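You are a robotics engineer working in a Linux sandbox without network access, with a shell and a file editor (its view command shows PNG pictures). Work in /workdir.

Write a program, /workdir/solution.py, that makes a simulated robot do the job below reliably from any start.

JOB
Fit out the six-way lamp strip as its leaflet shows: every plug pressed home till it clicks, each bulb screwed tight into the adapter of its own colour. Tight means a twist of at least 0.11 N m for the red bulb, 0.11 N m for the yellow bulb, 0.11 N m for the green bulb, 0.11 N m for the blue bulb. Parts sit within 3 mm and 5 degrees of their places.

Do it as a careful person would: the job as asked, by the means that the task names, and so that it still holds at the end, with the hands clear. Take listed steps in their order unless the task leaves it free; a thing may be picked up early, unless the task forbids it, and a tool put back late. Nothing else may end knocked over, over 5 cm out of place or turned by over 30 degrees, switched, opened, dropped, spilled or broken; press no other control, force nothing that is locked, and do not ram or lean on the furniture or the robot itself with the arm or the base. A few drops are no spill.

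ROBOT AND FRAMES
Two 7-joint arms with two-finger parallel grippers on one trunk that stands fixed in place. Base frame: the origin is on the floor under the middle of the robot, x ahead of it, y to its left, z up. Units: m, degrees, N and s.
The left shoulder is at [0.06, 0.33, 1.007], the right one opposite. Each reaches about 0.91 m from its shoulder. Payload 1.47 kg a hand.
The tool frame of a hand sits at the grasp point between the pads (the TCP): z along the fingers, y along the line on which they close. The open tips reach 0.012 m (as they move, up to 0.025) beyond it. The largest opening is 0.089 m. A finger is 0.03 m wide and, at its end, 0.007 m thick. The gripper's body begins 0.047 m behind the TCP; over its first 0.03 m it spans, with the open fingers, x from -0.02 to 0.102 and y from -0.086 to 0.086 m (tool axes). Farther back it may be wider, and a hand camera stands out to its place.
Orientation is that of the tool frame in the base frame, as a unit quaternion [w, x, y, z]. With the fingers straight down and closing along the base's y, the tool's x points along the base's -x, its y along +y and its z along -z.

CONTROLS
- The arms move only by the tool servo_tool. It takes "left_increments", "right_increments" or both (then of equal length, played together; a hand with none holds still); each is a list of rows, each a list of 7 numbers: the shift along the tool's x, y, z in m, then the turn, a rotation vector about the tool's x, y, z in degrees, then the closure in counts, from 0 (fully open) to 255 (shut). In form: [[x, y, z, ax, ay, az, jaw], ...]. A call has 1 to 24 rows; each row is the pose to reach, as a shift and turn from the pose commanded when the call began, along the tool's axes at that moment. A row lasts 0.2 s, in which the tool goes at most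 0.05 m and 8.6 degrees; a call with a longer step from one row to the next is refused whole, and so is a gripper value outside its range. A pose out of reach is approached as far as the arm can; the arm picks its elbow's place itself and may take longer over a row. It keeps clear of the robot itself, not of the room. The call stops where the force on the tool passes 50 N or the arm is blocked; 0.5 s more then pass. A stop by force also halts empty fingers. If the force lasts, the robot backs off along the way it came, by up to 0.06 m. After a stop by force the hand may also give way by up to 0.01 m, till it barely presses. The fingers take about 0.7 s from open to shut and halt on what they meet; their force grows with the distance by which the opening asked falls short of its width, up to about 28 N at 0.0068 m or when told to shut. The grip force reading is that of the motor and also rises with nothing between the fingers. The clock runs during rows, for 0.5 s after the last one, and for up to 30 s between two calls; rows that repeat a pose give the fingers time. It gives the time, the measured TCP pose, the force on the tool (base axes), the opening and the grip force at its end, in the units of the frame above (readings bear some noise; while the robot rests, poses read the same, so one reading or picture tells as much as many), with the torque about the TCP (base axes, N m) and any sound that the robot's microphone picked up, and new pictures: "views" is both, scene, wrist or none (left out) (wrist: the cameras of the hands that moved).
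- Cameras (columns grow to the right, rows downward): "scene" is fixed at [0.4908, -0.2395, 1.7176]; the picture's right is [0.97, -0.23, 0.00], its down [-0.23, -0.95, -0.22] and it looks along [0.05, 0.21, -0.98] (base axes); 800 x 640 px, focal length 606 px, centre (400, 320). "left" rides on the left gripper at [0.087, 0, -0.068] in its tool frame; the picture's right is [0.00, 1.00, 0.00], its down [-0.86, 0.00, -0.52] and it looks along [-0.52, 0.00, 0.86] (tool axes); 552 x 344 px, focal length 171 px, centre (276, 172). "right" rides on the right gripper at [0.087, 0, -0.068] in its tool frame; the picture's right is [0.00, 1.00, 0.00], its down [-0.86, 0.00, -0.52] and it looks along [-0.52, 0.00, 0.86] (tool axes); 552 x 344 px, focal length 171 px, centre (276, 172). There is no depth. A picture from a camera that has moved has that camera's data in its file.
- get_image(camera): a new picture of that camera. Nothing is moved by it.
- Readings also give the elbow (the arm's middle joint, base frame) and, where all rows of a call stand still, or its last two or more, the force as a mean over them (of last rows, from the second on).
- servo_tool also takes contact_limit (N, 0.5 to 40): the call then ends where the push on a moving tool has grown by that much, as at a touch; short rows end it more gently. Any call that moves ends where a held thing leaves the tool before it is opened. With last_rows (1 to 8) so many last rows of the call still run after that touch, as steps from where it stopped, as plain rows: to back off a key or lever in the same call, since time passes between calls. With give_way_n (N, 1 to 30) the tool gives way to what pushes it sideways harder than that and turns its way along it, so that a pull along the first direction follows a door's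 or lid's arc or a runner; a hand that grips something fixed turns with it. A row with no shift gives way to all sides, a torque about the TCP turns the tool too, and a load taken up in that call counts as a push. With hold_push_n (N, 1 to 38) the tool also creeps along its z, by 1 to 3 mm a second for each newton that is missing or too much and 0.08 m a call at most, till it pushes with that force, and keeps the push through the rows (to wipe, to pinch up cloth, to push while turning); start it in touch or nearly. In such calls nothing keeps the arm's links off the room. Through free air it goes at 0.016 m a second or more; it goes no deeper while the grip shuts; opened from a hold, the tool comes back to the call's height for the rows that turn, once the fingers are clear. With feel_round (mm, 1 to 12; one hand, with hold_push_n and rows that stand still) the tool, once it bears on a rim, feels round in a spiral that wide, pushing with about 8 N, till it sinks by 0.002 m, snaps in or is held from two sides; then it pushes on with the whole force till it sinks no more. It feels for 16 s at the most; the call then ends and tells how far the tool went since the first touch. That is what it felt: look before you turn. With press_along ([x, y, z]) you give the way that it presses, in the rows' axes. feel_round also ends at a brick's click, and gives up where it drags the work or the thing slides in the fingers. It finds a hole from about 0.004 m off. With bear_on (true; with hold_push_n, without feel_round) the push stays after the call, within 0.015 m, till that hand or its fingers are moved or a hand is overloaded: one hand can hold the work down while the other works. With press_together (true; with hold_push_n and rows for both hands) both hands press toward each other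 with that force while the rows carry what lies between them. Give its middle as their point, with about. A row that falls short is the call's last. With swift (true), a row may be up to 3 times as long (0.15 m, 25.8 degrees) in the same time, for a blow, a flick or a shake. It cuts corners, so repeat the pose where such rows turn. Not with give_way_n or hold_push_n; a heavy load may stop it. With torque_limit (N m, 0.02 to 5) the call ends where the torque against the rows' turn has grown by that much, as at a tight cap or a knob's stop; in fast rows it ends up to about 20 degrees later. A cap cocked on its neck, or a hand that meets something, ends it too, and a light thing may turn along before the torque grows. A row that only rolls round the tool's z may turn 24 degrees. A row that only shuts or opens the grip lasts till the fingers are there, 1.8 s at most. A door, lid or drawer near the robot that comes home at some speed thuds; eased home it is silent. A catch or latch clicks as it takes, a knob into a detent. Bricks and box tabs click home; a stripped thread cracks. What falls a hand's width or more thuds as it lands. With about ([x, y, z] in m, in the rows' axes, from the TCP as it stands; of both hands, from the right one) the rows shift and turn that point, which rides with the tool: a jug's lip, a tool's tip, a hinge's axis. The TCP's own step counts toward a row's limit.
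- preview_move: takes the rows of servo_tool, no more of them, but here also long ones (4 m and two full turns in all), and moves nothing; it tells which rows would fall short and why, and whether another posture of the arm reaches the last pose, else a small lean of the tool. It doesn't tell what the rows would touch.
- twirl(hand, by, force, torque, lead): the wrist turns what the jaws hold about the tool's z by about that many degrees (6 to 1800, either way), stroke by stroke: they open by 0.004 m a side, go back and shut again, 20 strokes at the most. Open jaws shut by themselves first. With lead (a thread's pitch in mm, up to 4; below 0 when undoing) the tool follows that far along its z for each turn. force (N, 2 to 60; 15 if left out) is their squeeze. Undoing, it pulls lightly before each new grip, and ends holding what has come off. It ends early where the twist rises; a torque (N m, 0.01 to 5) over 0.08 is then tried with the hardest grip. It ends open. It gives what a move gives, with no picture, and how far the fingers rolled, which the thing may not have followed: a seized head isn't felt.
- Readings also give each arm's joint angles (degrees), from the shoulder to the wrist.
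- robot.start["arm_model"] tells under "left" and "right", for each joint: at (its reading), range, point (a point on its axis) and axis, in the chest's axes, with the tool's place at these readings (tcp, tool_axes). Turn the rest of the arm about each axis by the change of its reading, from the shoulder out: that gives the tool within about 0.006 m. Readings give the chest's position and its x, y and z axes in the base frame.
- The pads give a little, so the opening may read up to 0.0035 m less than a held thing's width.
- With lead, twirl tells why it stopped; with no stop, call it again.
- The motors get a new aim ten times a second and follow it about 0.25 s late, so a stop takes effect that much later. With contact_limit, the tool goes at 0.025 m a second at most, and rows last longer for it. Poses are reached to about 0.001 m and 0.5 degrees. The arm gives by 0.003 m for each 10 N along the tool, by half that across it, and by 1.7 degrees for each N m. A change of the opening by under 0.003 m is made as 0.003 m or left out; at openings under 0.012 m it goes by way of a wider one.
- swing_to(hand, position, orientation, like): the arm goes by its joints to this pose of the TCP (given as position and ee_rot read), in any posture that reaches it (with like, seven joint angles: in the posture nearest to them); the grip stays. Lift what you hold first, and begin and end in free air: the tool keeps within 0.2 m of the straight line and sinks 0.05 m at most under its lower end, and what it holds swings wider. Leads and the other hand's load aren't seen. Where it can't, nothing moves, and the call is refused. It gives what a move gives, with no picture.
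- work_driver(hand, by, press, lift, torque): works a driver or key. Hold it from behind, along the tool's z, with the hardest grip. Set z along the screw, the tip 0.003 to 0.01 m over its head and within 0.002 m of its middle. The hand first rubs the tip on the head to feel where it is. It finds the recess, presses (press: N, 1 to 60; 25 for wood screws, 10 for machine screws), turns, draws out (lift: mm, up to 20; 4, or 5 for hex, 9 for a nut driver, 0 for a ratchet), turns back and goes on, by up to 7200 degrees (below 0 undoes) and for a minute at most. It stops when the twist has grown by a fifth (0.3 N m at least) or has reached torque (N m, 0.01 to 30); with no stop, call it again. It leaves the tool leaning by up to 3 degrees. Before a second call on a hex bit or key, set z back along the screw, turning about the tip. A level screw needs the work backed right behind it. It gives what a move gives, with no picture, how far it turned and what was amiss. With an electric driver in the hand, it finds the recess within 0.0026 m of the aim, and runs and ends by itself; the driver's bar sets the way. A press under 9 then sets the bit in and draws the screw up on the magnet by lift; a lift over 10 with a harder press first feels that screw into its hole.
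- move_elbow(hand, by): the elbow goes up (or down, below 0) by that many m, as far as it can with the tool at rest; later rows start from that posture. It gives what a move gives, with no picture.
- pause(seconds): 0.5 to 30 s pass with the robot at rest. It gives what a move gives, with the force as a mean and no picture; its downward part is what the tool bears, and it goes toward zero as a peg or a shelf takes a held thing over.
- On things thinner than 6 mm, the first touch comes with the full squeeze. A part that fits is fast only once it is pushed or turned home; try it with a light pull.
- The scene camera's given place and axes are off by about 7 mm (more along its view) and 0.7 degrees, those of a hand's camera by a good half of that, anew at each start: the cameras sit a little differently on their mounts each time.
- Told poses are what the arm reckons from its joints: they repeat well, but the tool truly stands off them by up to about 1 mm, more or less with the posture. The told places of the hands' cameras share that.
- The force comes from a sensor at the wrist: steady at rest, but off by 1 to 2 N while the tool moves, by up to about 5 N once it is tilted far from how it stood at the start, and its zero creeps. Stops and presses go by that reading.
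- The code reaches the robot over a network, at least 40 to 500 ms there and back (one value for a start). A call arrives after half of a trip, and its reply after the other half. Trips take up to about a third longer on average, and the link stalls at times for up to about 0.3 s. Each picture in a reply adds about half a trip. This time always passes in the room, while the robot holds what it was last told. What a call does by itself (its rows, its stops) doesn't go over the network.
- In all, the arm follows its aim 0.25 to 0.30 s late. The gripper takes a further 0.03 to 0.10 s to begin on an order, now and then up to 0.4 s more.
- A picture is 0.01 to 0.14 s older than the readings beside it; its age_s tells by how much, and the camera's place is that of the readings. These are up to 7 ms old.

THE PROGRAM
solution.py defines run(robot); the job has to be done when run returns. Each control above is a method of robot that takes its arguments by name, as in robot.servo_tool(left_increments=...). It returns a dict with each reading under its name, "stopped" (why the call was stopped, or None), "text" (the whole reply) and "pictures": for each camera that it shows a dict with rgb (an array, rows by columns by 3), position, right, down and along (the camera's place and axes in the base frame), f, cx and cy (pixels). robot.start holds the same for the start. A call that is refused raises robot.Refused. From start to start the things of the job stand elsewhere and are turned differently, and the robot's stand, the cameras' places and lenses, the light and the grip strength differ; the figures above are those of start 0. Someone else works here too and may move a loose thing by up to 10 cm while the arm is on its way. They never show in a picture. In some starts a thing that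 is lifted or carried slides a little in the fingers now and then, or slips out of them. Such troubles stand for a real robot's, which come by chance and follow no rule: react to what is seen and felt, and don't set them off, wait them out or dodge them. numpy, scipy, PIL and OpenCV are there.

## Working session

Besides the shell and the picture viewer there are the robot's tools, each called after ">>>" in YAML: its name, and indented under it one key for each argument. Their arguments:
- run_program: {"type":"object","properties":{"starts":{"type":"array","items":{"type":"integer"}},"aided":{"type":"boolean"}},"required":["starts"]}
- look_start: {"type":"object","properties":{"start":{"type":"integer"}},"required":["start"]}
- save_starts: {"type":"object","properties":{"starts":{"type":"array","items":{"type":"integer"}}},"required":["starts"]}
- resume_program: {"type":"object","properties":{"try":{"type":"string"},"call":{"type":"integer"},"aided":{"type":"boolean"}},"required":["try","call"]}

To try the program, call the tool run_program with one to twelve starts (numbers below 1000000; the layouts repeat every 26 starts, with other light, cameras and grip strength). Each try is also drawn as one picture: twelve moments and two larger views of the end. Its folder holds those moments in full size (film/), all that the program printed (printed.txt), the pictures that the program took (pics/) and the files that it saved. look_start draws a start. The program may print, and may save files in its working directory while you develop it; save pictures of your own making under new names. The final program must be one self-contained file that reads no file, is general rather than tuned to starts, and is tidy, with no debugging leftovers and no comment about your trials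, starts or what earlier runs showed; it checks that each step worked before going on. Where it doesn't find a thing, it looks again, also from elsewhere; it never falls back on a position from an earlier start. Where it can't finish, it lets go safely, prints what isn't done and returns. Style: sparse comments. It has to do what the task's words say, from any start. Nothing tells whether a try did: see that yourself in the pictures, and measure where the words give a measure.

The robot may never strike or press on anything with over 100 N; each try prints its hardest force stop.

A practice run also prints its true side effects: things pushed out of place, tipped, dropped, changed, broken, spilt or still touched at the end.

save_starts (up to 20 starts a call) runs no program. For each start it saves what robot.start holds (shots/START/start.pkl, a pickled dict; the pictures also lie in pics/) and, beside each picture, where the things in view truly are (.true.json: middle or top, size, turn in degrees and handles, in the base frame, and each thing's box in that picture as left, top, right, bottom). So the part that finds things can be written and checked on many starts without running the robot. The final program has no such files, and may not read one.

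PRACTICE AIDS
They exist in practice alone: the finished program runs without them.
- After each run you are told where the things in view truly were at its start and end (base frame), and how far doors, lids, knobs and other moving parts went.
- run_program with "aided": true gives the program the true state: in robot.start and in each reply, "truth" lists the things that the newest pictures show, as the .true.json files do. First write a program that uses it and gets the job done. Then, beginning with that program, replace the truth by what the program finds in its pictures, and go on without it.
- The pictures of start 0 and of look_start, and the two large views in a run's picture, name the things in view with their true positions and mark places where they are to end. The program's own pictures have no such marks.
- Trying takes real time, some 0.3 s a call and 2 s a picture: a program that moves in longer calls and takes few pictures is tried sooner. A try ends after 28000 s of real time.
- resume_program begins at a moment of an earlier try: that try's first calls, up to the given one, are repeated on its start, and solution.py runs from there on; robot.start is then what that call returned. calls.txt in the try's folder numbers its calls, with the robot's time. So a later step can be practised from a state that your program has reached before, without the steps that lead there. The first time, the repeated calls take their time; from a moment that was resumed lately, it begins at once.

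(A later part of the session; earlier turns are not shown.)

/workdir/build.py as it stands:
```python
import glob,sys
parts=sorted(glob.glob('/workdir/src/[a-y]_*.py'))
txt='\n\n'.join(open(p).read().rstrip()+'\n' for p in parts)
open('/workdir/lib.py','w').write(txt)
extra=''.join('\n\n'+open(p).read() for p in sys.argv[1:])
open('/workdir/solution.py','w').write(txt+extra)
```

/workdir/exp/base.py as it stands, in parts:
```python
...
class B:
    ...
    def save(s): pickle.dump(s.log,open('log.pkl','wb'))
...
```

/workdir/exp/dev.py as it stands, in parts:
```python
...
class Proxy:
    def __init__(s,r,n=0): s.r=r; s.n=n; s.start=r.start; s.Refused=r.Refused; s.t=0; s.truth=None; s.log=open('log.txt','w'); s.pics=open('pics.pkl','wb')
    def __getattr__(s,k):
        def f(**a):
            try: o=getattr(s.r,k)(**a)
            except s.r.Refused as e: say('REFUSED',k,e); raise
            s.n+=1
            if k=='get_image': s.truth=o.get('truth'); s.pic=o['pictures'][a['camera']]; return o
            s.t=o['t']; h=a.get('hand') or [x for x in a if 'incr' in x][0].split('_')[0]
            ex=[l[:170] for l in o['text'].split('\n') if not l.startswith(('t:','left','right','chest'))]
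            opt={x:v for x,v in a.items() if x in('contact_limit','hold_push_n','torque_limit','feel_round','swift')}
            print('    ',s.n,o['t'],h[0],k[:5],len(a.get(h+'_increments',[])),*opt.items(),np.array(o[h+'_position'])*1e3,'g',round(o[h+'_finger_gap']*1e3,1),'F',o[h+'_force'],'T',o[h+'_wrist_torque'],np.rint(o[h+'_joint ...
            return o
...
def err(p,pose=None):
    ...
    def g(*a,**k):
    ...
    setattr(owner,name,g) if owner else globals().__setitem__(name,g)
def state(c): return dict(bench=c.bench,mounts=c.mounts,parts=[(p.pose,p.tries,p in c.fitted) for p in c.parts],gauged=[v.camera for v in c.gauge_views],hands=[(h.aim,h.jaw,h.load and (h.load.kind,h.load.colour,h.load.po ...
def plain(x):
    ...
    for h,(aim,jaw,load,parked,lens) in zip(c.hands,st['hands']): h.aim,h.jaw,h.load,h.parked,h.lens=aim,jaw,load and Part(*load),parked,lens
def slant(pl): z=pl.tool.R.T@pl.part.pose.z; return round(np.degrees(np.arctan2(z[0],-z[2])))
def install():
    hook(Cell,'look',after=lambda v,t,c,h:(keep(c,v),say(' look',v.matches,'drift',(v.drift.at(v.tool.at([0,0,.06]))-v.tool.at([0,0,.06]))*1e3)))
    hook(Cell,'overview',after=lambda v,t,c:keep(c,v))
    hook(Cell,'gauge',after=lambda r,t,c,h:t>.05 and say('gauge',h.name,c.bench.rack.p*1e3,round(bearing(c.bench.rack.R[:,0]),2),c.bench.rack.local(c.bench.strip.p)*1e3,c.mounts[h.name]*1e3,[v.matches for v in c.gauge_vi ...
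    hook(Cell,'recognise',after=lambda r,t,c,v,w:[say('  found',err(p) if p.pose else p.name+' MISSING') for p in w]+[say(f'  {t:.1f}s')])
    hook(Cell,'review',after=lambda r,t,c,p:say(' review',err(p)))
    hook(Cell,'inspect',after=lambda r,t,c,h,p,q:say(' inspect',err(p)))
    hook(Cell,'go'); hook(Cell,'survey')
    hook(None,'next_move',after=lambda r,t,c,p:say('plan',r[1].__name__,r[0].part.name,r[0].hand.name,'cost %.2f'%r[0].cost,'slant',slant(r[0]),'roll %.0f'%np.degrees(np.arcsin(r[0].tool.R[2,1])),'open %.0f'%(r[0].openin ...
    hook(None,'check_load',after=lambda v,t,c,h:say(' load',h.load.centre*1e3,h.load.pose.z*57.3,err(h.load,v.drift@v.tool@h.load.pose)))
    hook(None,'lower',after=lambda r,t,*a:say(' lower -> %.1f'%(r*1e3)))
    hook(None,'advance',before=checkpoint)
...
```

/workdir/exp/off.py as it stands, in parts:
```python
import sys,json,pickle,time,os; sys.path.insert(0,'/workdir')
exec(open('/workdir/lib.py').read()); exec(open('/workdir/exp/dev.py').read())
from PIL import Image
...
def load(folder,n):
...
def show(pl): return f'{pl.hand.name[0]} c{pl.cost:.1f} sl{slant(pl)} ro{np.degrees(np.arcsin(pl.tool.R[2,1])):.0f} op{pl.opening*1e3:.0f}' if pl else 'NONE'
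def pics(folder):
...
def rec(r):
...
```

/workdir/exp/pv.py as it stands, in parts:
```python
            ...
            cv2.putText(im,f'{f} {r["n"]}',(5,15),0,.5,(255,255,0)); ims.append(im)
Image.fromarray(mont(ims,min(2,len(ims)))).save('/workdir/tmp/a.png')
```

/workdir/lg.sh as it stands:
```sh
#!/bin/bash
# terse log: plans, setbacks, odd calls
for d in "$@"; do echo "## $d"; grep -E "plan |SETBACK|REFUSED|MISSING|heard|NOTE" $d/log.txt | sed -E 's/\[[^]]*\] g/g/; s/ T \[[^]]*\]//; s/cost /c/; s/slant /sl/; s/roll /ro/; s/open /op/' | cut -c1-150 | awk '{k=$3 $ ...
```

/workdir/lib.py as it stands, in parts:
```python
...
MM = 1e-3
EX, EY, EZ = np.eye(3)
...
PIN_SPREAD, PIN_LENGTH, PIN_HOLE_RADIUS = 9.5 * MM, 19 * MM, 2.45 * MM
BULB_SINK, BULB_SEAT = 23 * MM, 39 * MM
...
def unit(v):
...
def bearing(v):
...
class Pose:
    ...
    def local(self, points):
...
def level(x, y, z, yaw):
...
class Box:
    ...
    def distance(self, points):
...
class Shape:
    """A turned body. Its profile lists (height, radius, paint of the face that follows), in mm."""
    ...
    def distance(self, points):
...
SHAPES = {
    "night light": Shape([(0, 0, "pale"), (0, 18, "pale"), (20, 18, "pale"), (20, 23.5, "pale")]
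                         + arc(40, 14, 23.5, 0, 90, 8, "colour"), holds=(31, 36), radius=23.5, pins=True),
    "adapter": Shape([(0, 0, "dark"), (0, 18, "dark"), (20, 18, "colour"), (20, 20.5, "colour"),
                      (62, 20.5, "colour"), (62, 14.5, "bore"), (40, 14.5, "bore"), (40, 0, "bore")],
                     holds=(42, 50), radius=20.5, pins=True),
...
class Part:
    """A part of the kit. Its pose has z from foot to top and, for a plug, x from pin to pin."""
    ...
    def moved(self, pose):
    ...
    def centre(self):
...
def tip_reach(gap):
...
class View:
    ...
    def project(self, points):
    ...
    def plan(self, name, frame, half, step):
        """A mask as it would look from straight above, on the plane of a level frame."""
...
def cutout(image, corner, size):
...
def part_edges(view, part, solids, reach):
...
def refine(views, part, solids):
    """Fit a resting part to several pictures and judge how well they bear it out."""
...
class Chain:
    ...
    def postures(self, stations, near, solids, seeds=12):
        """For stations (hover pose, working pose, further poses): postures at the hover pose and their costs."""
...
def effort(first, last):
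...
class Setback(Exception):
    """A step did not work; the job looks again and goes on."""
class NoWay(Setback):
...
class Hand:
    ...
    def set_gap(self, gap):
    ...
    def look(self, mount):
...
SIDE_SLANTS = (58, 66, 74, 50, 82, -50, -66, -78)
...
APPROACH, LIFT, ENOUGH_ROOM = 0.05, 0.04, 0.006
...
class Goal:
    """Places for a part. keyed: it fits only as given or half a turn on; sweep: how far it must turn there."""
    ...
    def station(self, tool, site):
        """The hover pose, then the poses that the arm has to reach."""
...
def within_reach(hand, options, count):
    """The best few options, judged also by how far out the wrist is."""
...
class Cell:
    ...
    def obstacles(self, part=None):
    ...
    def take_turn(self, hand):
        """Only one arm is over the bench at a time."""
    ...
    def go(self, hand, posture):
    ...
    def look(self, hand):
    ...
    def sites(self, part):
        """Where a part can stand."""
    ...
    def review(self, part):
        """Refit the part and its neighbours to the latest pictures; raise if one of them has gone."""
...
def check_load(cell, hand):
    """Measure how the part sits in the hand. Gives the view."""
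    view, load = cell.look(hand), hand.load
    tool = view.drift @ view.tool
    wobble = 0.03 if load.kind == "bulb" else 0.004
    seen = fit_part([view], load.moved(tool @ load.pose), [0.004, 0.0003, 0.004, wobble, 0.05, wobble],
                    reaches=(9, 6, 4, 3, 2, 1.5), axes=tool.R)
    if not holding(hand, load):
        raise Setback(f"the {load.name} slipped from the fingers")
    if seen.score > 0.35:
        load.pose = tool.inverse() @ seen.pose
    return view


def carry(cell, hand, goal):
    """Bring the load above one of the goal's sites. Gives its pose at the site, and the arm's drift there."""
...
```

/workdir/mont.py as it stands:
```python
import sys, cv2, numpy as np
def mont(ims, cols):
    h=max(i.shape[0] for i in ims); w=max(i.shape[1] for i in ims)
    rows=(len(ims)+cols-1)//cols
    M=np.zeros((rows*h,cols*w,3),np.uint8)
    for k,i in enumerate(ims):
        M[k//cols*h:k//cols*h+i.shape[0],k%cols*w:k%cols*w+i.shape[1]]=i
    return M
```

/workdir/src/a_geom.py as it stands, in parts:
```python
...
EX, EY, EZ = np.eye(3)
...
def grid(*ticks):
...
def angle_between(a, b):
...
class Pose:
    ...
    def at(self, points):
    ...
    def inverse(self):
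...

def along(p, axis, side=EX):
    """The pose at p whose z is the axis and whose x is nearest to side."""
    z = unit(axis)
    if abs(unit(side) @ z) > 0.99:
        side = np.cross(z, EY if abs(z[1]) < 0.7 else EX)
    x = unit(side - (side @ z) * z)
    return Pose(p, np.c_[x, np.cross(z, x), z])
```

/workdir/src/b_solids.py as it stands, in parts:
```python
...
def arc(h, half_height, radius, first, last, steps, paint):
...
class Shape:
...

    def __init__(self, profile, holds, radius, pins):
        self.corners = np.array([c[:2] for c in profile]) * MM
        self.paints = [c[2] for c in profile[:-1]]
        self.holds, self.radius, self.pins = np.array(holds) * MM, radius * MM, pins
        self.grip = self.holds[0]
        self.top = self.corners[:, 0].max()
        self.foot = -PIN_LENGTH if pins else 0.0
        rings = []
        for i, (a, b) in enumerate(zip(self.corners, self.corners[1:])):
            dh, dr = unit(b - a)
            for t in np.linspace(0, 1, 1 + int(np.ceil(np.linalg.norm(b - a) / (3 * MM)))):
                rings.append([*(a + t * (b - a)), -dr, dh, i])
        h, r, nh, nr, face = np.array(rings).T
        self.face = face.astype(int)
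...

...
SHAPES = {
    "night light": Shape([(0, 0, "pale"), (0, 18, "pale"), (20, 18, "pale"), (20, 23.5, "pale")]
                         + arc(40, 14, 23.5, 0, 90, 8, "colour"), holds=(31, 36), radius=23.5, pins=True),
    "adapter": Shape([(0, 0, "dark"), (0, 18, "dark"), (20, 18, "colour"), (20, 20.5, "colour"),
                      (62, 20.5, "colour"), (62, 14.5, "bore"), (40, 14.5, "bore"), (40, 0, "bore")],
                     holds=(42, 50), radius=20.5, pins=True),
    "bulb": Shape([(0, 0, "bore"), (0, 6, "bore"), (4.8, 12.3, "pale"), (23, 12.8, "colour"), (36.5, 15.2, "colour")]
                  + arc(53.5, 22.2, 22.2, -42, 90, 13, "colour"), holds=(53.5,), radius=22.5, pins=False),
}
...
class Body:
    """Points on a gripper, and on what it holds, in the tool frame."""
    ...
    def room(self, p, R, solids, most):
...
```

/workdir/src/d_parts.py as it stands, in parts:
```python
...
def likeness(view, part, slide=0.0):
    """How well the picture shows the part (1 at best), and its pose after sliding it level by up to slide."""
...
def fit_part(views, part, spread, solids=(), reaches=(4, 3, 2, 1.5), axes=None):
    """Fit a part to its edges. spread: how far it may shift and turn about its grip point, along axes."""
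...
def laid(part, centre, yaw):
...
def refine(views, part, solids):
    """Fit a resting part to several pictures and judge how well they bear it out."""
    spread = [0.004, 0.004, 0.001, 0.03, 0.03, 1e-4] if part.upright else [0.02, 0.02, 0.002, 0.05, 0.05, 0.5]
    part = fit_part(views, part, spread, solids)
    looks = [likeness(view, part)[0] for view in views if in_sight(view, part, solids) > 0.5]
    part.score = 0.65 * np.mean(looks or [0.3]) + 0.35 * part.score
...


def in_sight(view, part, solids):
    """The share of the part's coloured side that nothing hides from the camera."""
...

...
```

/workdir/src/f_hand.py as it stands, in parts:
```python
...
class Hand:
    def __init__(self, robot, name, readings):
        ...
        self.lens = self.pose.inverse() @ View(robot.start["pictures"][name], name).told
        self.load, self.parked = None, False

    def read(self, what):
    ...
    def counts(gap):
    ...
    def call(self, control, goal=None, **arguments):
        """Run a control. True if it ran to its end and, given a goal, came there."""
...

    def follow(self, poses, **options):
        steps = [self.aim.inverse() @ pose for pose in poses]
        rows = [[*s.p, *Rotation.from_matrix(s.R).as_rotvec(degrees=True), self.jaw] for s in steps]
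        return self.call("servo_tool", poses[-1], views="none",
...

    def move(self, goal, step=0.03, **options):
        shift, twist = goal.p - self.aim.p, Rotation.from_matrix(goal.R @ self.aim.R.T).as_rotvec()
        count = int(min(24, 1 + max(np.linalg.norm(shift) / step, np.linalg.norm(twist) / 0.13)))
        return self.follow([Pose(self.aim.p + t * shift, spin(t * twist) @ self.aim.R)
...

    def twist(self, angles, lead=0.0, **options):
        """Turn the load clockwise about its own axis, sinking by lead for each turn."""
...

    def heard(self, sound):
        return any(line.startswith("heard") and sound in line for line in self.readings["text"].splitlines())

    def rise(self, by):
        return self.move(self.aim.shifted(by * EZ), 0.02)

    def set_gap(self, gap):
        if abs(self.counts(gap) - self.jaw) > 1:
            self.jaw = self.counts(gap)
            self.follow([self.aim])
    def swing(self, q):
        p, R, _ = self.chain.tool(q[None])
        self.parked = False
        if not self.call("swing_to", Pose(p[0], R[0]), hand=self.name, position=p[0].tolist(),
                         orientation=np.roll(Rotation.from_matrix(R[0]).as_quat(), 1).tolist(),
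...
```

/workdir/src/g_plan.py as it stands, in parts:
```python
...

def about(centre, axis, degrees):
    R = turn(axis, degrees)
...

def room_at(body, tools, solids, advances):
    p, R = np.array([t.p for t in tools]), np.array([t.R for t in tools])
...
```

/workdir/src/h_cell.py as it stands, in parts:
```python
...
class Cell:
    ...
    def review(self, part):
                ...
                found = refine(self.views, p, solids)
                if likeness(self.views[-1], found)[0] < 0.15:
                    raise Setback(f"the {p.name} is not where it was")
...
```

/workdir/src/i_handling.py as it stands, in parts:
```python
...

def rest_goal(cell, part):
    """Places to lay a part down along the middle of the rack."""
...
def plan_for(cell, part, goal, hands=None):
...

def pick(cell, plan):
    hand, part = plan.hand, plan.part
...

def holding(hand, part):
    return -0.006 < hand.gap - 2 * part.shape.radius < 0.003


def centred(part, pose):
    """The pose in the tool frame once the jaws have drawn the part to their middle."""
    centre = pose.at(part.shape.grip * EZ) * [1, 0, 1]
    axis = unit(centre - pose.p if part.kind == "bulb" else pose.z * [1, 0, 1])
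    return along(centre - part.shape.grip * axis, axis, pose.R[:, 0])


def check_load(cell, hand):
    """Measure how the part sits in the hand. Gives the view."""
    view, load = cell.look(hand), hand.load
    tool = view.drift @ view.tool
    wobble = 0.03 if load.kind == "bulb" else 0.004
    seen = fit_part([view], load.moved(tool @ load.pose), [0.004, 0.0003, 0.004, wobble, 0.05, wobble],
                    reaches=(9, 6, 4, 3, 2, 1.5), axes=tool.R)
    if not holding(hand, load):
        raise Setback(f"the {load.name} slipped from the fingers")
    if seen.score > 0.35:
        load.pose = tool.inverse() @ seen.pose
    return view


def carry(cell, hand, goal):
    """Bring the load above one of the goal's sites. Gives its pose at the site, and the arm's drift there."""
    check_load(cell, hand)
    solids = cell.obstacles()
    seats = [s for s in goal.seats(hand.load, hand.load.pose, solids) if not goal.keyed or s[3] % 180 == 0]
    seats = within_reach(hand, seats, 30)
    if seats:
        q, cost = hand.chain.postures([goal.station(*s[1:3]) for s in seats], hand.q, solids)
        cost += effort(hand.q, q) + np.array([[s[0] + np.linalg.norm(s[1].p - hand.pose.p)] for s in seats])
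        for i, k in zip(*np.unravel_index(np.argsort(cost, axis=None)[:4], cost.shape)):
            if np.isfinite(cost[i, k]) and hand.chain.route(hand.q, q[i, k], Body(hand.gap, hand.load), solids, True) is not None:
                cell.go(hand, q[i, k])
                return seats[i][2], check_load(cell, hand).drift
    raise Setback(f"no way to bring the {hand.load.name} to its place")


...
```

```bash
cd /workdir
python3 - <<'E'
p='src/f_hand.py'; s=open(p).read()
s=s.replace("        self.load, self.parked = None, False\n","        self.part = self.load = None\n        self.parked = self.pressing = False\n")
s=s.replace('''    def follow(self, poses, **options):
''','''    def follow(self, poses, **options):
        self.ease()
''')
s=s.replace('''    def move(self, goal, step=0.03, **options):
''','''    def move(self, goal, step=0.03, **options):
        self.ease()
''')
old=s[s.index("    def twist("):s.index("    def heard(")]
new='''    def press(self, force, angles, **options):
        """Push along the load's axis while turning it clockwise about that axis."""
        down = -self.load.pose.z
        rows = [[0, 0, 0, *(down * a), self.jaw] for a in angles]
        self.pressing = self.call("servo_tool", views="none", about=self.load.centre.tolist(), hold_push_n=force,
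                                  press_along=down.tolist(), **{f"{self.name}_increments": np.array(rows).tolist()},
                                  **options)
        return self.pressing

    def ease(self):
        """Take back a push, which else lingers in the commanded pose."""
        if self.pressing:
            self.press(1, [0] * (4 + int(np.linalg.norm(self.read("force")) / 4)), give_way_n=1)
            self.pressing = False

'''
s=s.replace(old,new)
s=s.replace('''    def rise(self, by):
''','''    def rise(self, by):
        self.ease()
''')
s=s.replace('''        if abs(self.counts(gap) - self.jaw) > 1:
''','''        self.ease()
        if abs(self.counts(gap) - self.jaw) > 1:
''')
s=s.replace('''        self.parked = False
        if not self.call("swing_to"''','''        self.ease()
        self.parked = False
        if not self.call("swing_to"''')
open(p,'w').write(s)

p='src/d_parts.py'; s=open(p).read()
s=s.replace('''def in_sight(view, part, solids):''','''def is_there(view, part, solids):
    return likeness(view, part)[0] > 0.3 or fit_part([view], part, [1e-4] * 6, solids, reaches=(1.5,)).score > 0.33


def fit_load(view, load):
    """A held part as the picture shows it, in the tool frame. It may have slid or swivelled between the pads."""
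    tool, shape = view.drift @ view.tool, load.shape
    wobble = 0.03 if load.kind == "bulb" else 0.004

    def shifted(x, z, by):
        pose = about(load.centre, EY, by) @ load.pose
        return load.moved(tool @ pose.shifted(np.array([x, 0, z])))

    def fit(guess):
        found = fit_part([view], guess, [0.004, 0.0003, 0.004, wobble, 0.08, wobble], (), (8, 6, 4, 3, 2, 1.5), tool.R)
        found.rank = found.score + likeness(view, found)[0]
        return found

    best, swivels = fit(shifted(0, 0, 0)), np.arange(-84, 85, 12)
    if best.score < 0.6 or load.kind == "bulb":
        slides = [0] if best.score > 0.6 else np.arange(-0.024, 0.025, 0.006)
        pad = tool.at(grid([-0.012, 0, 0.012], [view.gap / 2], tip_reach(view.gap) - np.arange(0, 0.03, 0.006)))
        guesses = [g for g in (shifted(*change) for change in grid(slides, slides, swivels))
                   if g.distance(pad).min() < 0.002]
        guesses.sort(key=lambda g: -likeness(view, g)[0])
        other = max(map(fit, guesses[:5]), key=lambda found: found.rank, default=best)
        best = other if other.rank > best.rank + 0.08 else best
    best.pose = tool.inverse() @ best.pose
    return best


def in_sight(view, part, solids):''').replace("    tool, shape = view.drift @ view.tool, load.shape\n","    tool = view.drift @ view.tool\n")
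open(p,'w').write(s)

p='src/g_plan.py'; s=open(p).read()
old=s[s.index("def about("):s.index("def room_at(")]
s=s.replace(old,""); open(p,'w').write(s)
p='src/a_geom.py'; s=open(p).read()
s=s.replace("def along(p, axis",old+"def along(p, axis"); open(p,'w').write(s)

p='src/h_cell.py'; s=open(p).read()
s=s.replace("                if likeness(self.views[-1], found)[0] < 0.15:","                if not is_there(self.views[-1], found, solids):")
open(p,'w').write(s)
E
python3 build.py; cat > exp/t16.py <<'E'
from off import *
import off
for f in sys.argv[1:]:
  for r in pics(f):
    if not r['state']['bench'] or r['cam']=='scene': continue
    v,S,parts,L=rec(r); off.PX=type('X',(),{'truth':r['truth']})
    if L:
        t=time.time(); g=fit_load(v,L); 
        print(f[-6:],r['n'],f'{g.score:.2f} {g.rank:.2f}',(g.centre-L.centre)*1e3,f'{angle_between(g.pose.z,L.pose.z):.0f}',err(g,v.drift@v.tool@g.pose).split(' [')[0],err(g,v.drift@v.tool@g.pose).split('] ',1)[1].split('yaw')[0],f'{time.time()-t:.1f}s')
E
PYTHONPATH=$PYTHONPATH:exp python3 exp/t16.py 014_start0 015_start1 015_start3 015_start5
```

```text
start0 23 0.63 1.40 [ 0.5  0.  -1.9] 3 night light tilt 84 ERR [-0.2 -0.4  0.3] tilt 90  0.0s
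start0 27 0.48 0.74 [-1.6  0.1  0.7] 1 night light tilt 1 ERR [-0.9  0.9  0.6] tilt 6  1.6s
start0 41 0.79 1.44 [ 0.4 -0.  -1.7] 1 night light tilt 1 ERR [ 0.3 -0.3  0.6] tilt 0  0.0s
start0 44 0.82 1.45 [ 0.2 -0.1 -0.4] 0 night light tilt 0 ERR [-0.1 -0.6  0.7] tilt 1  0.0s
start0 68 0.82 1.53 [-2.7 -0.1  1.6] 1 night light tilt 91 ERR [-1.2  1.2  0.4] tilt 90  0.0s
start0 72 0.74 1.44 [ 1.7 -0.  -1.5] 0 night light tilt 0 ERR [ 0.4  0.1 -0.3] tilt 1  0.0s
start1 21 0.81 1.53 [-1.9 -0.2  0.2] 1 night light tilt 87 ERR [ 0.6 -2.3 -2.1] tilt 89  0.0s
start1 24 0.60 1.51 [ 0.5 -0.4 -0. ] 0 night light tilt 0 ERR [-0.1  1.9 -3.6] tilt 1  0.0s
start1 36 0.59 1.09 [ 0.8 -0.2 -3.6] 2 night light tilt 1 ERR [ 0.9 -0.3  1.4] tilt 0  2.2s
start1 38 0.78 1.28 [-0.6 -0.2  0.5] 0 night light tilt 0 ERR [ 0.7 -0.   0.7] tilt 1  0.0s
start1 61 0.67 -0.33 [-0.2 -0.3 -0.1] 5 night light tilt 88 ERR [-0.3  0.4 -1.1] tilt 90  0.0s
start1 63 0.70 -0.30 [ 0.1 -0.3  0.8] 3 night light tilt 93 ERR [-0.2  0.7 -0.6] tilt 95  0.0s
start1 78 0.60 1.22 [ 1.  -0.2 -1.8] 3 night light tilt 83 ERR [0.  0.7 0.3] tilt 90  2.0s
start1 80 0.58 0.89 [-0.8 -0.2  1.6] 4 night light tilt 4 ERR [-0.5  0.5 -0.7] tilt 7  2.0s
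start1 91 0.72 1.18 [ 0.  -0.2 -2.8] 1 night light tilt 1 ERR [0.6 0.9 1. ] tilt 0  0.0s
start1 93 0.73 1.21 [ 0.2 -0.1 -0.7] 0 night light tilt 0 ERR [0.4 0.5 0.6] tilt 1  0.0s
start1 110 0.82 1.53 [-0.2 -0.5 21. ] 0 red adapter tilt 1 ERR [0.1 1.  0.1] tilt 1  1.8s
start3 23 0.92 1.81 [-0.5  0.1 -0.3] 2 night light tilt 91 ERR [ 0.7 -1.1  0.6] tilt 90  0.0s
start3 26 0.79 1.42 [-1.9  0.   0.4] 1 night light tilt 1 ERR [ 0.6 -1.2 -1.6] tilt 1  0.0s
start3 38 0.78 1.55 [-0.5  0.1 -2.5] 1 night light tilt 0 ERR [ 0.9 -0.5  0.6] tilt 0  0.0s
start3 40 0.80 1.48 [ 0.1 -0.  -1.2] 0 night light tilt 0 ERR [ 0.6 -1.1  1.7] tilt 0  0.0s
start3 62 0.93 1.79 [-1.6  0.1 -0.7] 1 night light tilt 91 ERR [0.5 0.3 0.6] tilt 90  0.0s
start3 67 0.69 1.28 [-1.1 -0.1 -0.2] 1 night light tilt 1 ERR [ 0.4 -0.7 -1.6] tilt 1  0.0s
start5 22 0.50 1.11 [ 1.7 -0.  -2.2] 2 night light tilt 82 ERR [ 0.1 -0.5  0.8] tilt 90  1.9s
start5 27 0.59 1.03 [-13.3   0.    8. ] 4 night light tilt 5 ERR [-0.5 14.9  4.3] tilt 7  1.8s
start5 39 0.73 1.30 [ 0.4  0.  -2.1] 2 night light tilt 2 ERR [ 0.3 -0.7  1.6] tilt 0  0.0s
start5 41 0.70 1.35 [-3.9 -0.2  2.2] 4 night light tilt 4 ERR [-3.5  1.8 -1. ] tilt 1  0.0s
start5 61 0.74 1.51 [-0.  -0.1 -0.4] 5 night light tilt 92 ERR [ 1.  -0.6  0.5] tilt 90  0.0s
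start5 66 0.71 1.44 [ 0.5 -0.1 -1.2] 0 night light tilt 0 ERR [1.  0.1 0.4] tilt 2  0.0s
start5 78 0.89 1.66 [-0.5 -0.1 -1. ] 1 night light tilt 0 ERR [ 0.2 -0.5 -1. ] tilt 0  0.0s
start5 80 0.71 1.43 [-0.8  0.  -0.5] 2 night light tilt 2 ERR [ 0.3 -0.5 -1.2] tilt 1  0.0s
start5 97 0.83 1.59 [-0.8 -0.3  0.7] 4 red adapter tilt 89 ERR [ 1.7 -2.9 -0.3] tilt 90  0.0s
start5 100 0.72 1.27 [ 0.2 -0.  -0.9] 0 red adapter tilt 0 ERR [ 1.1  0.4 -2.7] tilt 1  0.0s
start5 111 0.57 1.27 [-0.9 -0.1 -1. ] 1 red adapter tilt 1 ERR [-0.6 -1.  -1.5] tilt 0  1.6s
start5 114 0.67 1.39 [ 0.4  0.1 -1.4] 1 red adapter tilt 1 ERR [-0.5  0.  -0.9] tilt 1  0.0s
start5 139 0.76 1.56 [-3.  -0.1  1.9] 6 blue adapter tilt 91 ERR [ 4.4  0.2 -0.4] tilt 90  0.0s
start5 142 0.88 1.68 [-1.7  0.2 -3.9] 35 blue adapter tilt 35 ERR [ 1.2 -1.2 -1.5] tilt 35  1.4s
```

```bash
cd /workdir; cat > exp/t17.py <<'E'
from off import *
import off
ims=[]
for f,n in [(a.split(':')[0],int(a.split(':')[1])) for a in sys.argv[1:]]:
  for r in pics(f):
    if r['n']!=n: continue
    v,S,parts,L=rec(r)
    if L: p=fit_part([v],L.moved(v.drift@v.tool@L.pose),[0.004,0.0003,0.004,.004,.08,.004],(),(8,6,4,3,2,1.5),v.tool.R)
    else: p=min([q for q in parts if q.kind=='night light'],key=lambda q:np.linalg.norm(q.centre-v.pose.p)); p=refine([v],p,[])
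    c=np.rint(v.project(p.pose.at([0,0,.02]))).astype(int); k=4; o=c-[52,62]
    im=cv2.resize(cutout(np.array(r['pic']['rgb']),o,(104,124)),None,fx=k,fy=k,interpolation=cv2.INTER_CUBIC)
    pts,g,off_,found,_=part_edges(v,p,[],1.5)
    for q,fo,of in zip((v.project(pts)-o+.5)*k-.5,found,off_): cv2.circle(im,tuple(np.rint(q).astype(int).tolist()),1,(0,200,0) if fo and abs(of)<1 else (255,0,0),-1)
    ims.append(im)
Image.fromarray(mont(ims,4)).save('/workdir/tmp/a.png')
E
PYTHONPATH=$PYTHONPATH:exp python3 exp/t17.py 014_start0:23 014_start0:27 015_start5:22 015_start5:27 015_start1:78 015_start1:61 014_start0:15 015_start1:12
```

```text
(no output)
```

View /workdir/tmp/a.png

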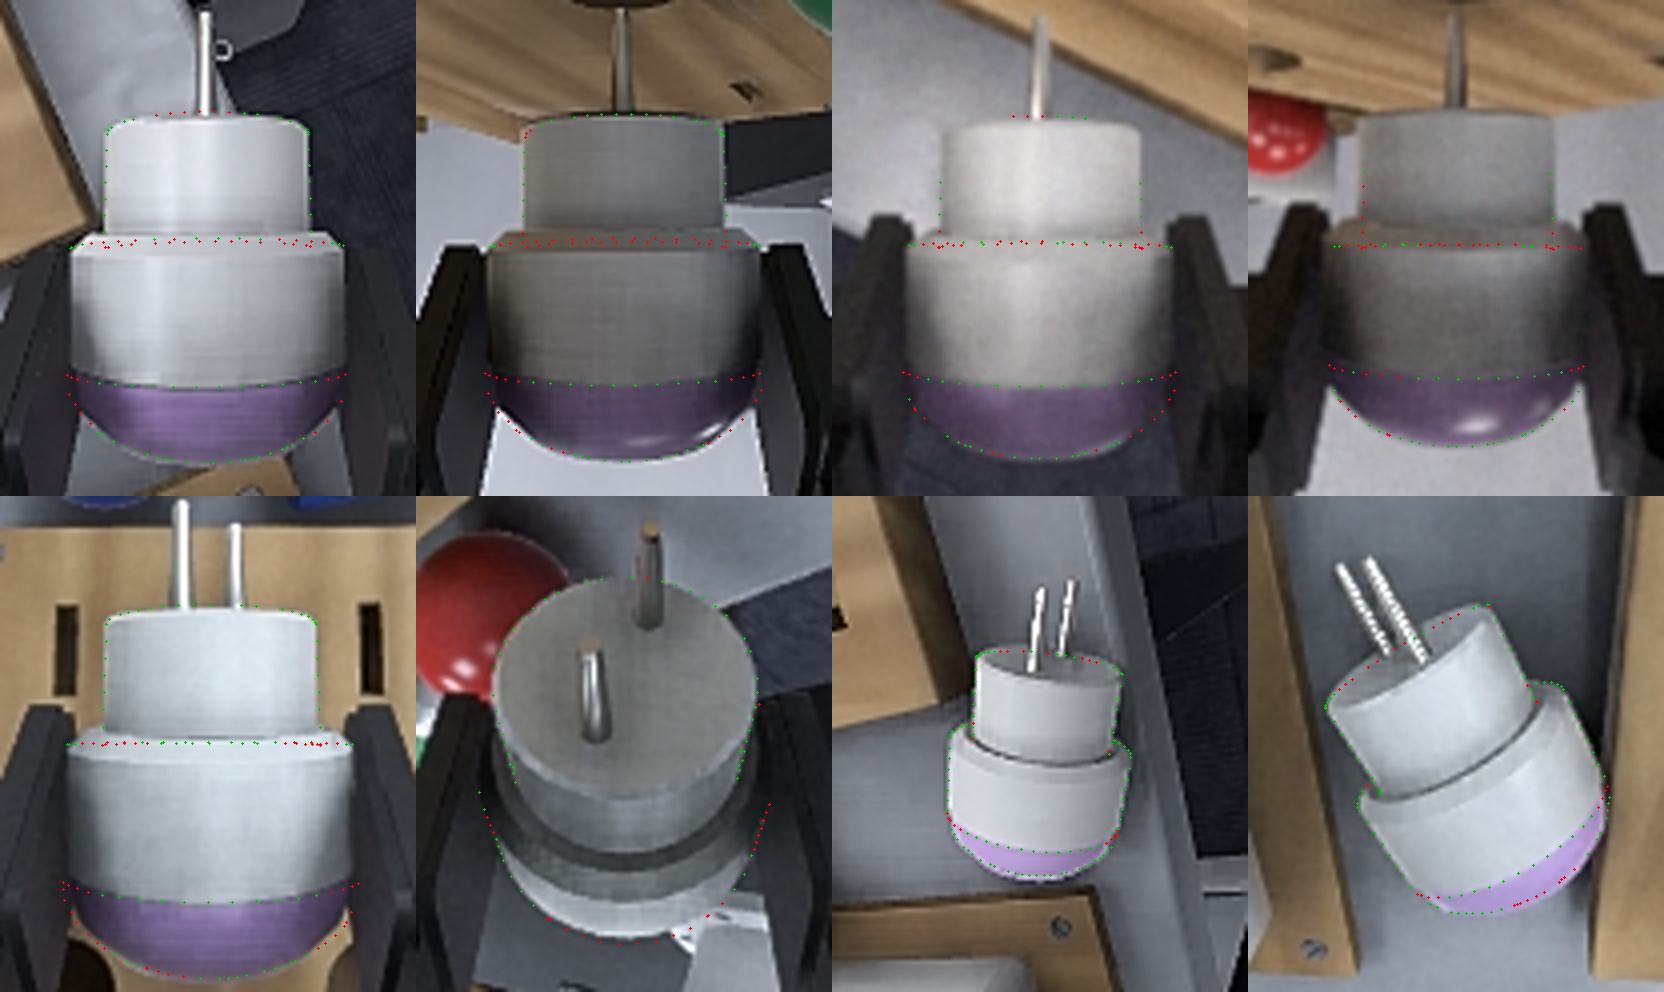

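```bash
cd /workdir; cat > exp/t18.py <<'E'
from off import *
from scipy.optimize import minimize
data=[]
for f in ('014_start0','015_start0','015_start1','015_start3','015_start5'):
  for r in pics(f):
    if not r['state']['bench'] or r['cam']=='scene': continue
    v,S,parts,L=rec(r)
    ps=[q for q in parts if q.kind=='night light' and np.linalg.norm(q.centre-v.pose.p)<.17 and S['bench'].rack.local(q.centre)[1]<.15 and in_sight(v,q,[])>.9]
    if L and L.kind=='night light': ps.append(L.moved(v.drift@v.tool@L.pose))
    for p in ps:
        t=min([t for t in r['truth'] if 'night' in t['name']],key=lambda t:np.linalg.norm(p.centre-t['centre']))
        if t['tilt'] in (0,90):
            z=EZ if t['tilt']==0 else unit(p.pose.z*[1,1,0]); p=p.moved(along(p.centre-p.shape.grip*z,z))
            p=fit_part([v],p,[.004,.004,.004,1e-4,1e-4,.05]); data.append((v,p.pose))
data=data[::2]; print(len(data))
def make(x):
    h1,r1,h2,h3,h4,r4,e,r0=x
    dome=[(h4+(54-h4)*np.sin(a)**e,r4*np.cos(a)**e if a<1.57 else 0,'colour') for a in np.radians(np.linspace(0,90,8))]
    return Shape([(0,0,'pale'),(0,r0,'pale'),(h1,r0,'pale'),(h1,r1,'pale'),(h2,23.5,'pale'),(h3,23.5,'pale')]+dome,(31,36),23.5,True)
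tab=SHAPES['night light'].table; Shape._distance_table=lambda s:tab-0*MM+0.001
def cost(x,verbose=False):
    SHAPES['night light']=make(x); c=[]
    for v,pose in data:
        p=fit_part([v],Part('night light','lilac',pose),[.004,.004,.004,1e-4,1e-4,.05],reaches=(2.5,1.5))
        _,g,o,f,_=part_edges(v,p,[],2); c.append(np.where(f,np.minimum(o**2,1.5),1.0).mean())
    return np.mean(c)
x=np.array([19.5,21.8,21.5,37,40,22.6,1.1,18.]); best=cost(x); print(cost(np.array([20,23.4,20.1,39.9,40,23.5,1,18])),best)
for step in (1,.5,.25):
    for rep in range(2):
      for i in range(8):
        for s in (-1,1):
            y=x.copy(); y[i]+=s*step*(.15 if i==6 else 2 if i==3 else .6 if i==7 else 1); c=cost(y)
            if c<best: best,x=c,y; break
    print(step,best,x.round(2).tolist())
E
time PYTHONPATH=$PYTHONPATH:exp python3 exp/t18.py
```

```text
23
0.4446170636162756 0.4931523594517849
1 0.4114904258755511 [19.5, 22.8, 20.5, 37.0, 41.0, 22.6, 0.95, 18.0]
0.5 0.40315324278884584 [19.5, 22.8, 20.5, 37.0, 41.0, 22.6, 0.95, 17.7]
0.25 0.4000485989300952 [19.5, 22.8, 20.75, 37.0, 41.0, 22.6, 0.95, 17.7]
real	0m31.453s
user	0m31.480s
sys	0m0.148s
```

```bash
cd /workdir; python3 - <<'E'
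p='src/b_solids.py'; s=open(p).read()
old=s[s.index('    "night light": Shape('):s.index('    "adapter": Shape(')]
new='''    "night light": Shape([(0, 0, "pale"), (0, 17.8, "pale"), (19.5, 17.8, "pale"), (19.5, 22.5, "pale"),
                          (21, 23.5, "pale"), (37, 23.5, "pale")] + arc(40.7, 13.3, 22.6, 0, 90, 8, "colour"),
                         holds=(30, 35), radius=23.5, pins=True),
'''
s=s.replace(old,new); open(p,'w').write(s)

p='src/d_parts.py'; s=open(p).read()
old=s[s.index("    spread = [0.004, 0.004, 0.001, 0.03, 0.03, 1e-4] if part.upright"):s.index("    looks = [likeness")]
new='''    axis = EZ if part.upright else laid(part, part.centre, bearing(part.pose.z)).pose.z
    rested = part.moved(along(part.centre - part.shape.grip * axis, axis, part.pose.R[:, 0]))
    shift, yaw = ([0.004, 0.004, 0.001], 1e-4) if part.upright else ([0.02, 0.02, 0.002], 0.5)
    rested = fit_part(views, rested, [*shift, 0.012, 0.012, yaw], solids)
    leaning = fit_part(views, part, [0.01, 0.01, 0.01, 0.2, 0.2, yaw], solids, (6, 4, 3, 2, 1.5)) if rested.score < 0.6 else rested
    part = leaning if leaning.score > rested.score + 0.15 else rested
'''
s=s.replace(old,new)
old=s[s.index("    def fit(guess):"):s.index("    best.pose = tool.inverse() @ best.pose")]
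new='''    def fit(guess, swivel=0.08):
        found = fit_part([view], guess, [0.004, 0.0003, 0.004, wobble, swivel, wobble], (), (8, 6, 4, 3, 2, 1.5), tool.R)
        found.rank = found.score + 0.5 * max(likeness(view, found)[0], 0)
        return found

    best, swivels = fit(shifted(0, 0, 0), 0.012), np.arange(-84, 85, 12)
    slides = [0] if best.score > 0.55 else np.arange(-0.024, 0.025, 0.006)
    pad = tool.at(grid([-0.012, 0, 0.012], [view.gap / 2], tip_reach(view.gap) - np.arange(0, 0.03, 0.006)))
    guesses = [g for g in (shifted(*change) for change in grid(slides, slides, swivels)) if g.distance(pad).min() < 0.002]
    guesses.sort(key=lambda g: -likeness(view, g)[0])
    other = max(map(fit, [best, *guesses[:5]]), key=lambda found: found.rank)
    best = other if other.rank > best.rank + (0.06 if load.kind == "bulb" else 0.15) else best
'''
s=s.replace(old,new); open(p,'w').write(s)

p='src/i_handling.py'; s=open(p).read()
a=s.index("def pick(cell, plan):")
s=s[:a]+'''def holding(hand, part):
    return -0.006 < hand.gap - 2 * part.shape.radius < 0.003


def centred(part, pose):
    """The pose in the tool frame once the jaws have drawn the part to their middle."""
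    centre = pose.at(part.shape.grip * EZ) * [1, 0, 1]
    axis = unit(centre - pose.p if part.kind == "bulb" else pose.z * [1, 0, 1])
    return along(centre - part.shape.grip * axis, axis, pose.R[:, 0])


def secure(hand):
    """Whether the pads still bear on the load's full width."""
    x, _, z = hand.load.pose.at(np.outer(np.linspace(*hand.load.shape.waist, 20), EZ)).T
    return ((np.abs(x) < 0.013) & (z < tip_reach(hand.gap) + 0.001)).mean() > 0.12


def grasp(cell, plan):
    """Shut the fingers on the part where it is. Gives the arm's drift there."""
    hand, part = plan.hand, plan.part
    planned = part.moved(part.pose)
    cell.take_turn(hand)
    hand.set_gap(plan.opening)
    cell.go(hand, plan.posture)
    view = cell.look(hand)
    cell.review(part)
    swivel = Rotation.align_vectors([part.pose.z], [planned.pose.z])[0].as_matrix()
    tool = Pose(part.centre + swivel @ (plan.tool.p - planned.centre), swivel @ plan.tool.R)
    if np.linalg.norm(tool.p - plan.tool.p) > 0.012:
        raise Setback(f"the {part.name} has moved")
    aim = view.drift.inverse() @ tool
    hand.follow([aim @ Pose(-back * EZ) for back in np.linspace(APPROACH - 0.004, 0, 11)] + [aim], contact_limit=6)
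    if np.linalg.norm(hand.pose.p - aim.p) < 0.004:
        hand.set_gap(0)
    if hand.jaw < 255 or not holding(hand, part):
        hand.set_gap(plan.opening)
        hand.move(hand.aim @ Pose(-APPROACH * EZ), 0.01)
        raise Setback(f"the fingers did not get hold of the {part.name}")
    hand.part, hand.load = part, part.moved(centred(part, (view.drift @ hand.pose).inverse() @ part.pose))
    part.pose, cell.views = None, []
    return view.drift


def pick(cell, plan):
    hand, name = plan.hand, plan.part.name
    grasp(cell, plan)
    hand.rise(LIFT)
    check_load(cell, hand)
    if not secure(hand):
        put_down_here(cell, hand)
        raise Setback(f"the {name} was sliding out of the fingers")


def check_load(cell, hand):
    """Measure how the part sits in the hand. Gives the arm's drift."""
    if not holding(hand, hand.load):
        raise Setback(f"the {hand.load.name} slipped from the fingers")
    view = cell.look(hand)
    seen = fit_load(view, hand.load)
    if seen.score > 0.35:
        hand.load.pose = seen.pose
    return view.drift


def bring(cell, hand, goal):
    """Bring the load above one of the goal's sites. Gives the pose it is to have there."""
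    solids = cell.obstacles()
    seats = [s for s in goal.seats(hand.load, hand.load.pose, solids) if not goal.keyed or s[3] % 180 == 0]
    seats = within_reach(hand, seats, 30)
    if seats:
        q, cost = hand.chain.postures([goal.station(*s[1:3]) for s in seats], hand.q, solids)
        cost += effort(hand.q, q) + np.array([[s[0] + np.linalg.norm(s[1].p - hand.pose.p)] for s in seats])
        for i, k in zip(*np.unravel_index(np.argsort(cost, axis=None)[:5], cost.shape)):
            if np.isfinite(cost[i, k]):
                with suppress(NoWay):
                    cell.go(hand, q[i, k])
                    return seats[i][2]
    raise NoWay(f"no way to bring the {hand.load.name} to its place")


def carry(cell, hand, goal):
    """As bring, but again if the load shifts on the way. Also gives the arm's drift at the site."""
    for _ in range(3):
        before = hand.load.moved(hand.load.pose)
        pose, drift = bring(cell, hand, goal), check_load(cell, hand)
        if angle_between(before.pose.z, hand.load.pose.z) < 8 and np.linalg.norm(before.centre - hand.load.centre) < 0.007:
            return pose, drift
    raise Setback(f"the {hand.load.name} keeps sliding in the fingers")


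def lower(hand, seat, gently_at, last=-0.004):
    """Go down to the seat until something is felt, slowly near the given heights. Gives the height left."""
    hand.ease()
    height, poses = (hand.aim.p - seat.p)[2], []
    while not poses or height > last and len(poses) < 24:
        above = min([height - h - 0.0035 for h in gently_at if h - 0.004 < height] + [1])
        height -= np.clip(above, 0.0012, 0.005)
        poses.append(seat.shifted(height * EZ))
    hand.follow(poses, contact_limit=3)
    return (hand.pose.p - seat.p)[2]


def let_go(cell, hand, pose):
    shape = hand.load.shape
    hand.set_gap(2 * shape.radius + 0.007)
    hand.part.pose, hand.part, hand.load, cell.views = pose, None, None, []
    hand.rise(shape.top - shape.grip + 0.028)


def put_down_here(cell, hand):
    low = hand.aim.shifted((cell.bench.table + hand.load.shape.radius - hand.aim.at(hand.load.centre)[2]) * EZ)
    for _ in range(3):
        if lower(hand, low, []) < 0 or hand.readings["stopped"]:
            break
    let_go(cell, hand, hand.pose @ hand.load.pose)


def lay_down(cell, hand, goal):
    pose, drift = carry(cell, hand, goal)
    lower(hand, drift.inverse() @ pose @ hand.load.pose.inverse(), [0], -0.006)
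    let_go(cell, hand, pose)


def set_in(cell, hand, goal):
    """Stand the load in a hole, trying beside it where its foot catches on the rim. Gives its pose there."""
    pose, drift = carry(cell, hand, goal)
    seat = drift.inverse() @ pose @ hand.load.pose.inverse()
    outward = unit(np.cross(seat.R[:, 1], EZ))
    if hand.load.shape.pins:
        rim, pins = PIN_LENGTH, pose.R[:, 0]
        probes = [k * 2.4 * pins for k in (0, 1, -1, 2, -2)] + [k * outward for k in (4, -4, 7, -7)]
    else:
        rim, probes = BULB_SINK, [k * outward for k in (0, 4, -4, 9, -9)] + [k * seat.R[:, 1] for k in (3, -3)]
    for shift in probes:
        if lower(hand, seat.shifted(shift * MM), [rim, 0]) < 0.006:
            return pose
        hand.rise(max(0.004, seat.p[2] + rim + 0.003 - hand.pose.p[2]))
    hand.rise(0.01)
    raise Setback(f"the {hand.load.name} does not go in")


def stand_up(cell, hand, goal):
    let_go(cell, hand, set_in(cell, hand, goal))


def plug_in(cell, hand, goal):
    pose, drift = carry(cell, hand, goal)
    home, load = drift.inverse() @ pose, hand.load

    def height():
        return (hand.pose @ load.pose).p[2] - home.p[2]

    for shift, span in ((0, 16), (1.8, 30), (-1.8, 30)):
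        seat = home @ level(shift * MM, 0, 0, span) @ load.pose.inverse()
        hand.move(seat.shifted((PIN_LENGTH + 0.005) * EZ))
        floor = lower(hand, seat, [PIN_LENGTH, PIN_LENGTH - 0.004], PIN_LENGTH - 0.007)
        if floor > PIN_LENGTH - 0.0035:
            hand.press(5, np.linspace(0, 2 * span, min(span + 2, 24)), torque_limit=0.06, give_way_n=2)
            if height() > floor - 0.003 and hand.readings["stopped"]:
                hand.press(7, [0, 0], feel_round=3)
        if height() < max(floor - 0.003, PIN_LENGTH - 0.0035):
            break
        hand.rise(0.003)
    else:
        load.pose = load.pose @ level(0, 0, 0, 60)
        raise Setback(f"the pins of the {load.name} do not find their holes")
    for force in (26, 34):
        hand.press(force, [0] * 8, give_way_n=3)
        if hand.heard("snap"):
            break
    clicked = hand.heard("snap")
    let_go(cell, hand, pose)
    return clicked
'''
s=s.replace('''def rest_goal(cell, part):''','''def mouth_goal(cell, part, slants):
    adapter = next(p for p in cell.fitted if p.kind == "adapter" and p.colour == part.colour)
    return Goal([adapter.pose @ Pose(BULB_SEAT * EZ)], slants, entry=0.032)


def rest_goal(cell, part):''')
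open(p,'w').write(s)
p='src/b_solids.py'; s=open(p).read()
s=s.replace("def __init__(self, profile, holds, radius, pins):","def __init__(self, profile, waist, holds, radius, pins):")
s=s.replace("        self.grip = self.holds[0]\n","        self.grip, self.waist = self.holds[0], np.array(waist) * MM\n")
s=s.replace("holds=(30, 35)","waist=(20, 40), holds=(30, 35)").replace("holds=(42, 50)","waist=(20, 62), holds=(42, 50)").replace("holds=(53.5,)","waist=(52, 55), holds=(53.5,)")
open(p,'w').write(s)
p='exp/dev.py'; s=open(p).read()
s=s.replace("h.parked,h.lens) for h in c.hands])","h.parked,h.lens) for h in c.hands],held=[h.part and c.parts.index(h.part) for h in c.hands])")
s=s.replace("def slant(pl)","    for h,k in zip(c.hands,st.get('held',[None,None])): h.part=None if k is None else c.parts[k]\ndef slant(pl)")
s=s.replace("err(h.load,v.drift@v.tool@h.load.pose)","err(h.load,v@c.views[-1].tool@h.load.pose)")
s=s.replace("np.array(o[h+'_position'])*1e3,'g'","np.array(o[h+'_position'])*1e3,'g'").replace("ex=[l[:170] for l in","ex=[l[:170].replace('the commanded pose is now the measured one','').replace('the force on the tool changed by as much as was asked','force') for l in")
open(p,'w').write(s)
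E
python3 build.py; PYTHONPATH=$PYTHONPATH:exp python3 exp/t16.py 014_start0 015_start1 015_start5 | awk '{print}' | cut -c1-120 | sed 's/night light/NL/' | grep -E "start5|start0 2|start1 (61|78|80|110)"
cat > exp/t19.py <<'E'
from off import *
c,steps=load('015_start0',45); h=c.hands[0]; print(np.degrees(h.q), Body(h.gap).room([h.pose.p],[h.pose.R],c.obstacles(),.02), h.chain.room(h.q[None],c.obstacles()))
c,steps=load('015_start5',125); p=c.parts[6]
for sl in (SIDE_SLANTS,(-58,-66,-74,-82,-50)): print(show(plan_for(c,p,mouth_goal(c,p,sl))))
E
PYTHONPATH=$PYTHONPATH:exp python3 exp/t19.py
```

```text
start0 23 0.61 1.01 [ 1.1 -0.1 -1.5] 1 NL tilt 86 ERR [-0.9 -0.8  0.8] tilt 90  0.3s
start0 27 0.53 0.67 [ 0.1  0.1 -0.3] 1 NL tilt 1 ERR [-0.3 -0.9 -0.1] tilt 6  1.6s
start1 61 0.67 0.67 [ 0.4 -0.4 -0.7] 6 NL tilt 89 ERR [ 0.2 -0.2 -0.7] tilt 90  1.6s
start1 78 0.60 0.95 [ 0.2 -0.2  0.4] 0 NL tilt 86 ERR [ 0.  -0.  -1.2] tilt 90  0.3s
start1 80 0.61 0.78 [-0.9 -0.3  1.1] 0 NL tilt 1 ERR [-0.9  0.1 -0.3] tilt 7  0.3s
start1 110 0.82 1.18 [-0.2 -0.5 21. ] 0 red adapter tilt 1 ERR [0.1 1.  0.1] tilt 1  1.8s
start5 22 0.55 0.89 [ 1.3 -0.1 -0.9] 0 NL tilt 84 ERR [ 0.1 -0.  -0.2] tilt 90  0.3s
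start5 27 0.45 0.66 [-0.5  0.  -0.2] 0 NL tilt 0 ERR [-0.2 -0.7  0.1] tilt 7  1.8s
start5 39 0.63 0.90 [ 3.8  0.1 -4.2] 1 NL tilt 1 ERR [2.2 2.4 3.8] tilt 0  0.2s
start5 41 0.78 1.08 [ 1.2 -0.1 -1. ] 1 NL tilt 1 ERR [ 1.4 -1.2  2.4] tilt 1  0.3s
start5 61 0.84 1.28 [ 1.6 -0.2  3.1] 20 NL tilt 68 ERR [-1.  -1.  -8.6] tilt 90  0.3s
start5 66 0.82 1.23 [ 2.5 -0.2  3.9] 35 NL tilt 35 ERR [  5.1 -11.9   2.9] tilt 2  0.3s
start5 78 0.84 1.21 [ 2.2 -0.2 -3.1] 0 NL tilt 1 ERR [ 1.8 -2.1  1.7] tilt 0  0.3s
start5 80 0.64 0.96 [ 2.9  0.  -3.4] 0 NL tilt 1 ERR [3.5 0.4 2.4] tilt 1  0.3s
start5 97 0.83 1.22 [-1.  -0.3  0.9] 5 red adapter tilt 90 ERR [ 1.8 -3.2 -0.3] tilt 90  0.3s
start5 100 0.72 1.00 [ 0.2 -0.  -0.9] 0 red adapter tilt 0 ERR [ 1.1  0.4 -2.7] tilt 1  0.3s
start5 111 0.57 0.93 [-0.8 -0.1 -1. ] 0 red adapter tilt 1 ERR [-0.4 -1.  -1.5] tilt 0  0.3s
start5 114 0.67 1.03 [ 0.5  0.1 -1.4] 0 red adapter tilt 0 ERR [-0.4 -0.1 -0.8] tilt 1  0.3s
start5 139 0.77 1.17 [-3.7 -0.2  2.5] 7 blue adapter tilt 91 ERR [ 5.2  0.3 -0.5] tilt 90  1.5s
start5 142 0.90 1.29 [-5.7  0.2 -4.8] 24 blue adapter tilt 24 ERR [-4.4 -1.5 -7.1] tilt 35  1.5s
[ 15.7  12.4   0.  123.9   0.   43.4 -20. ] [0.] [0.]
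r c4.7 sl82 ro20 op50
r c4.7 sl-82 ro-20 op50
```

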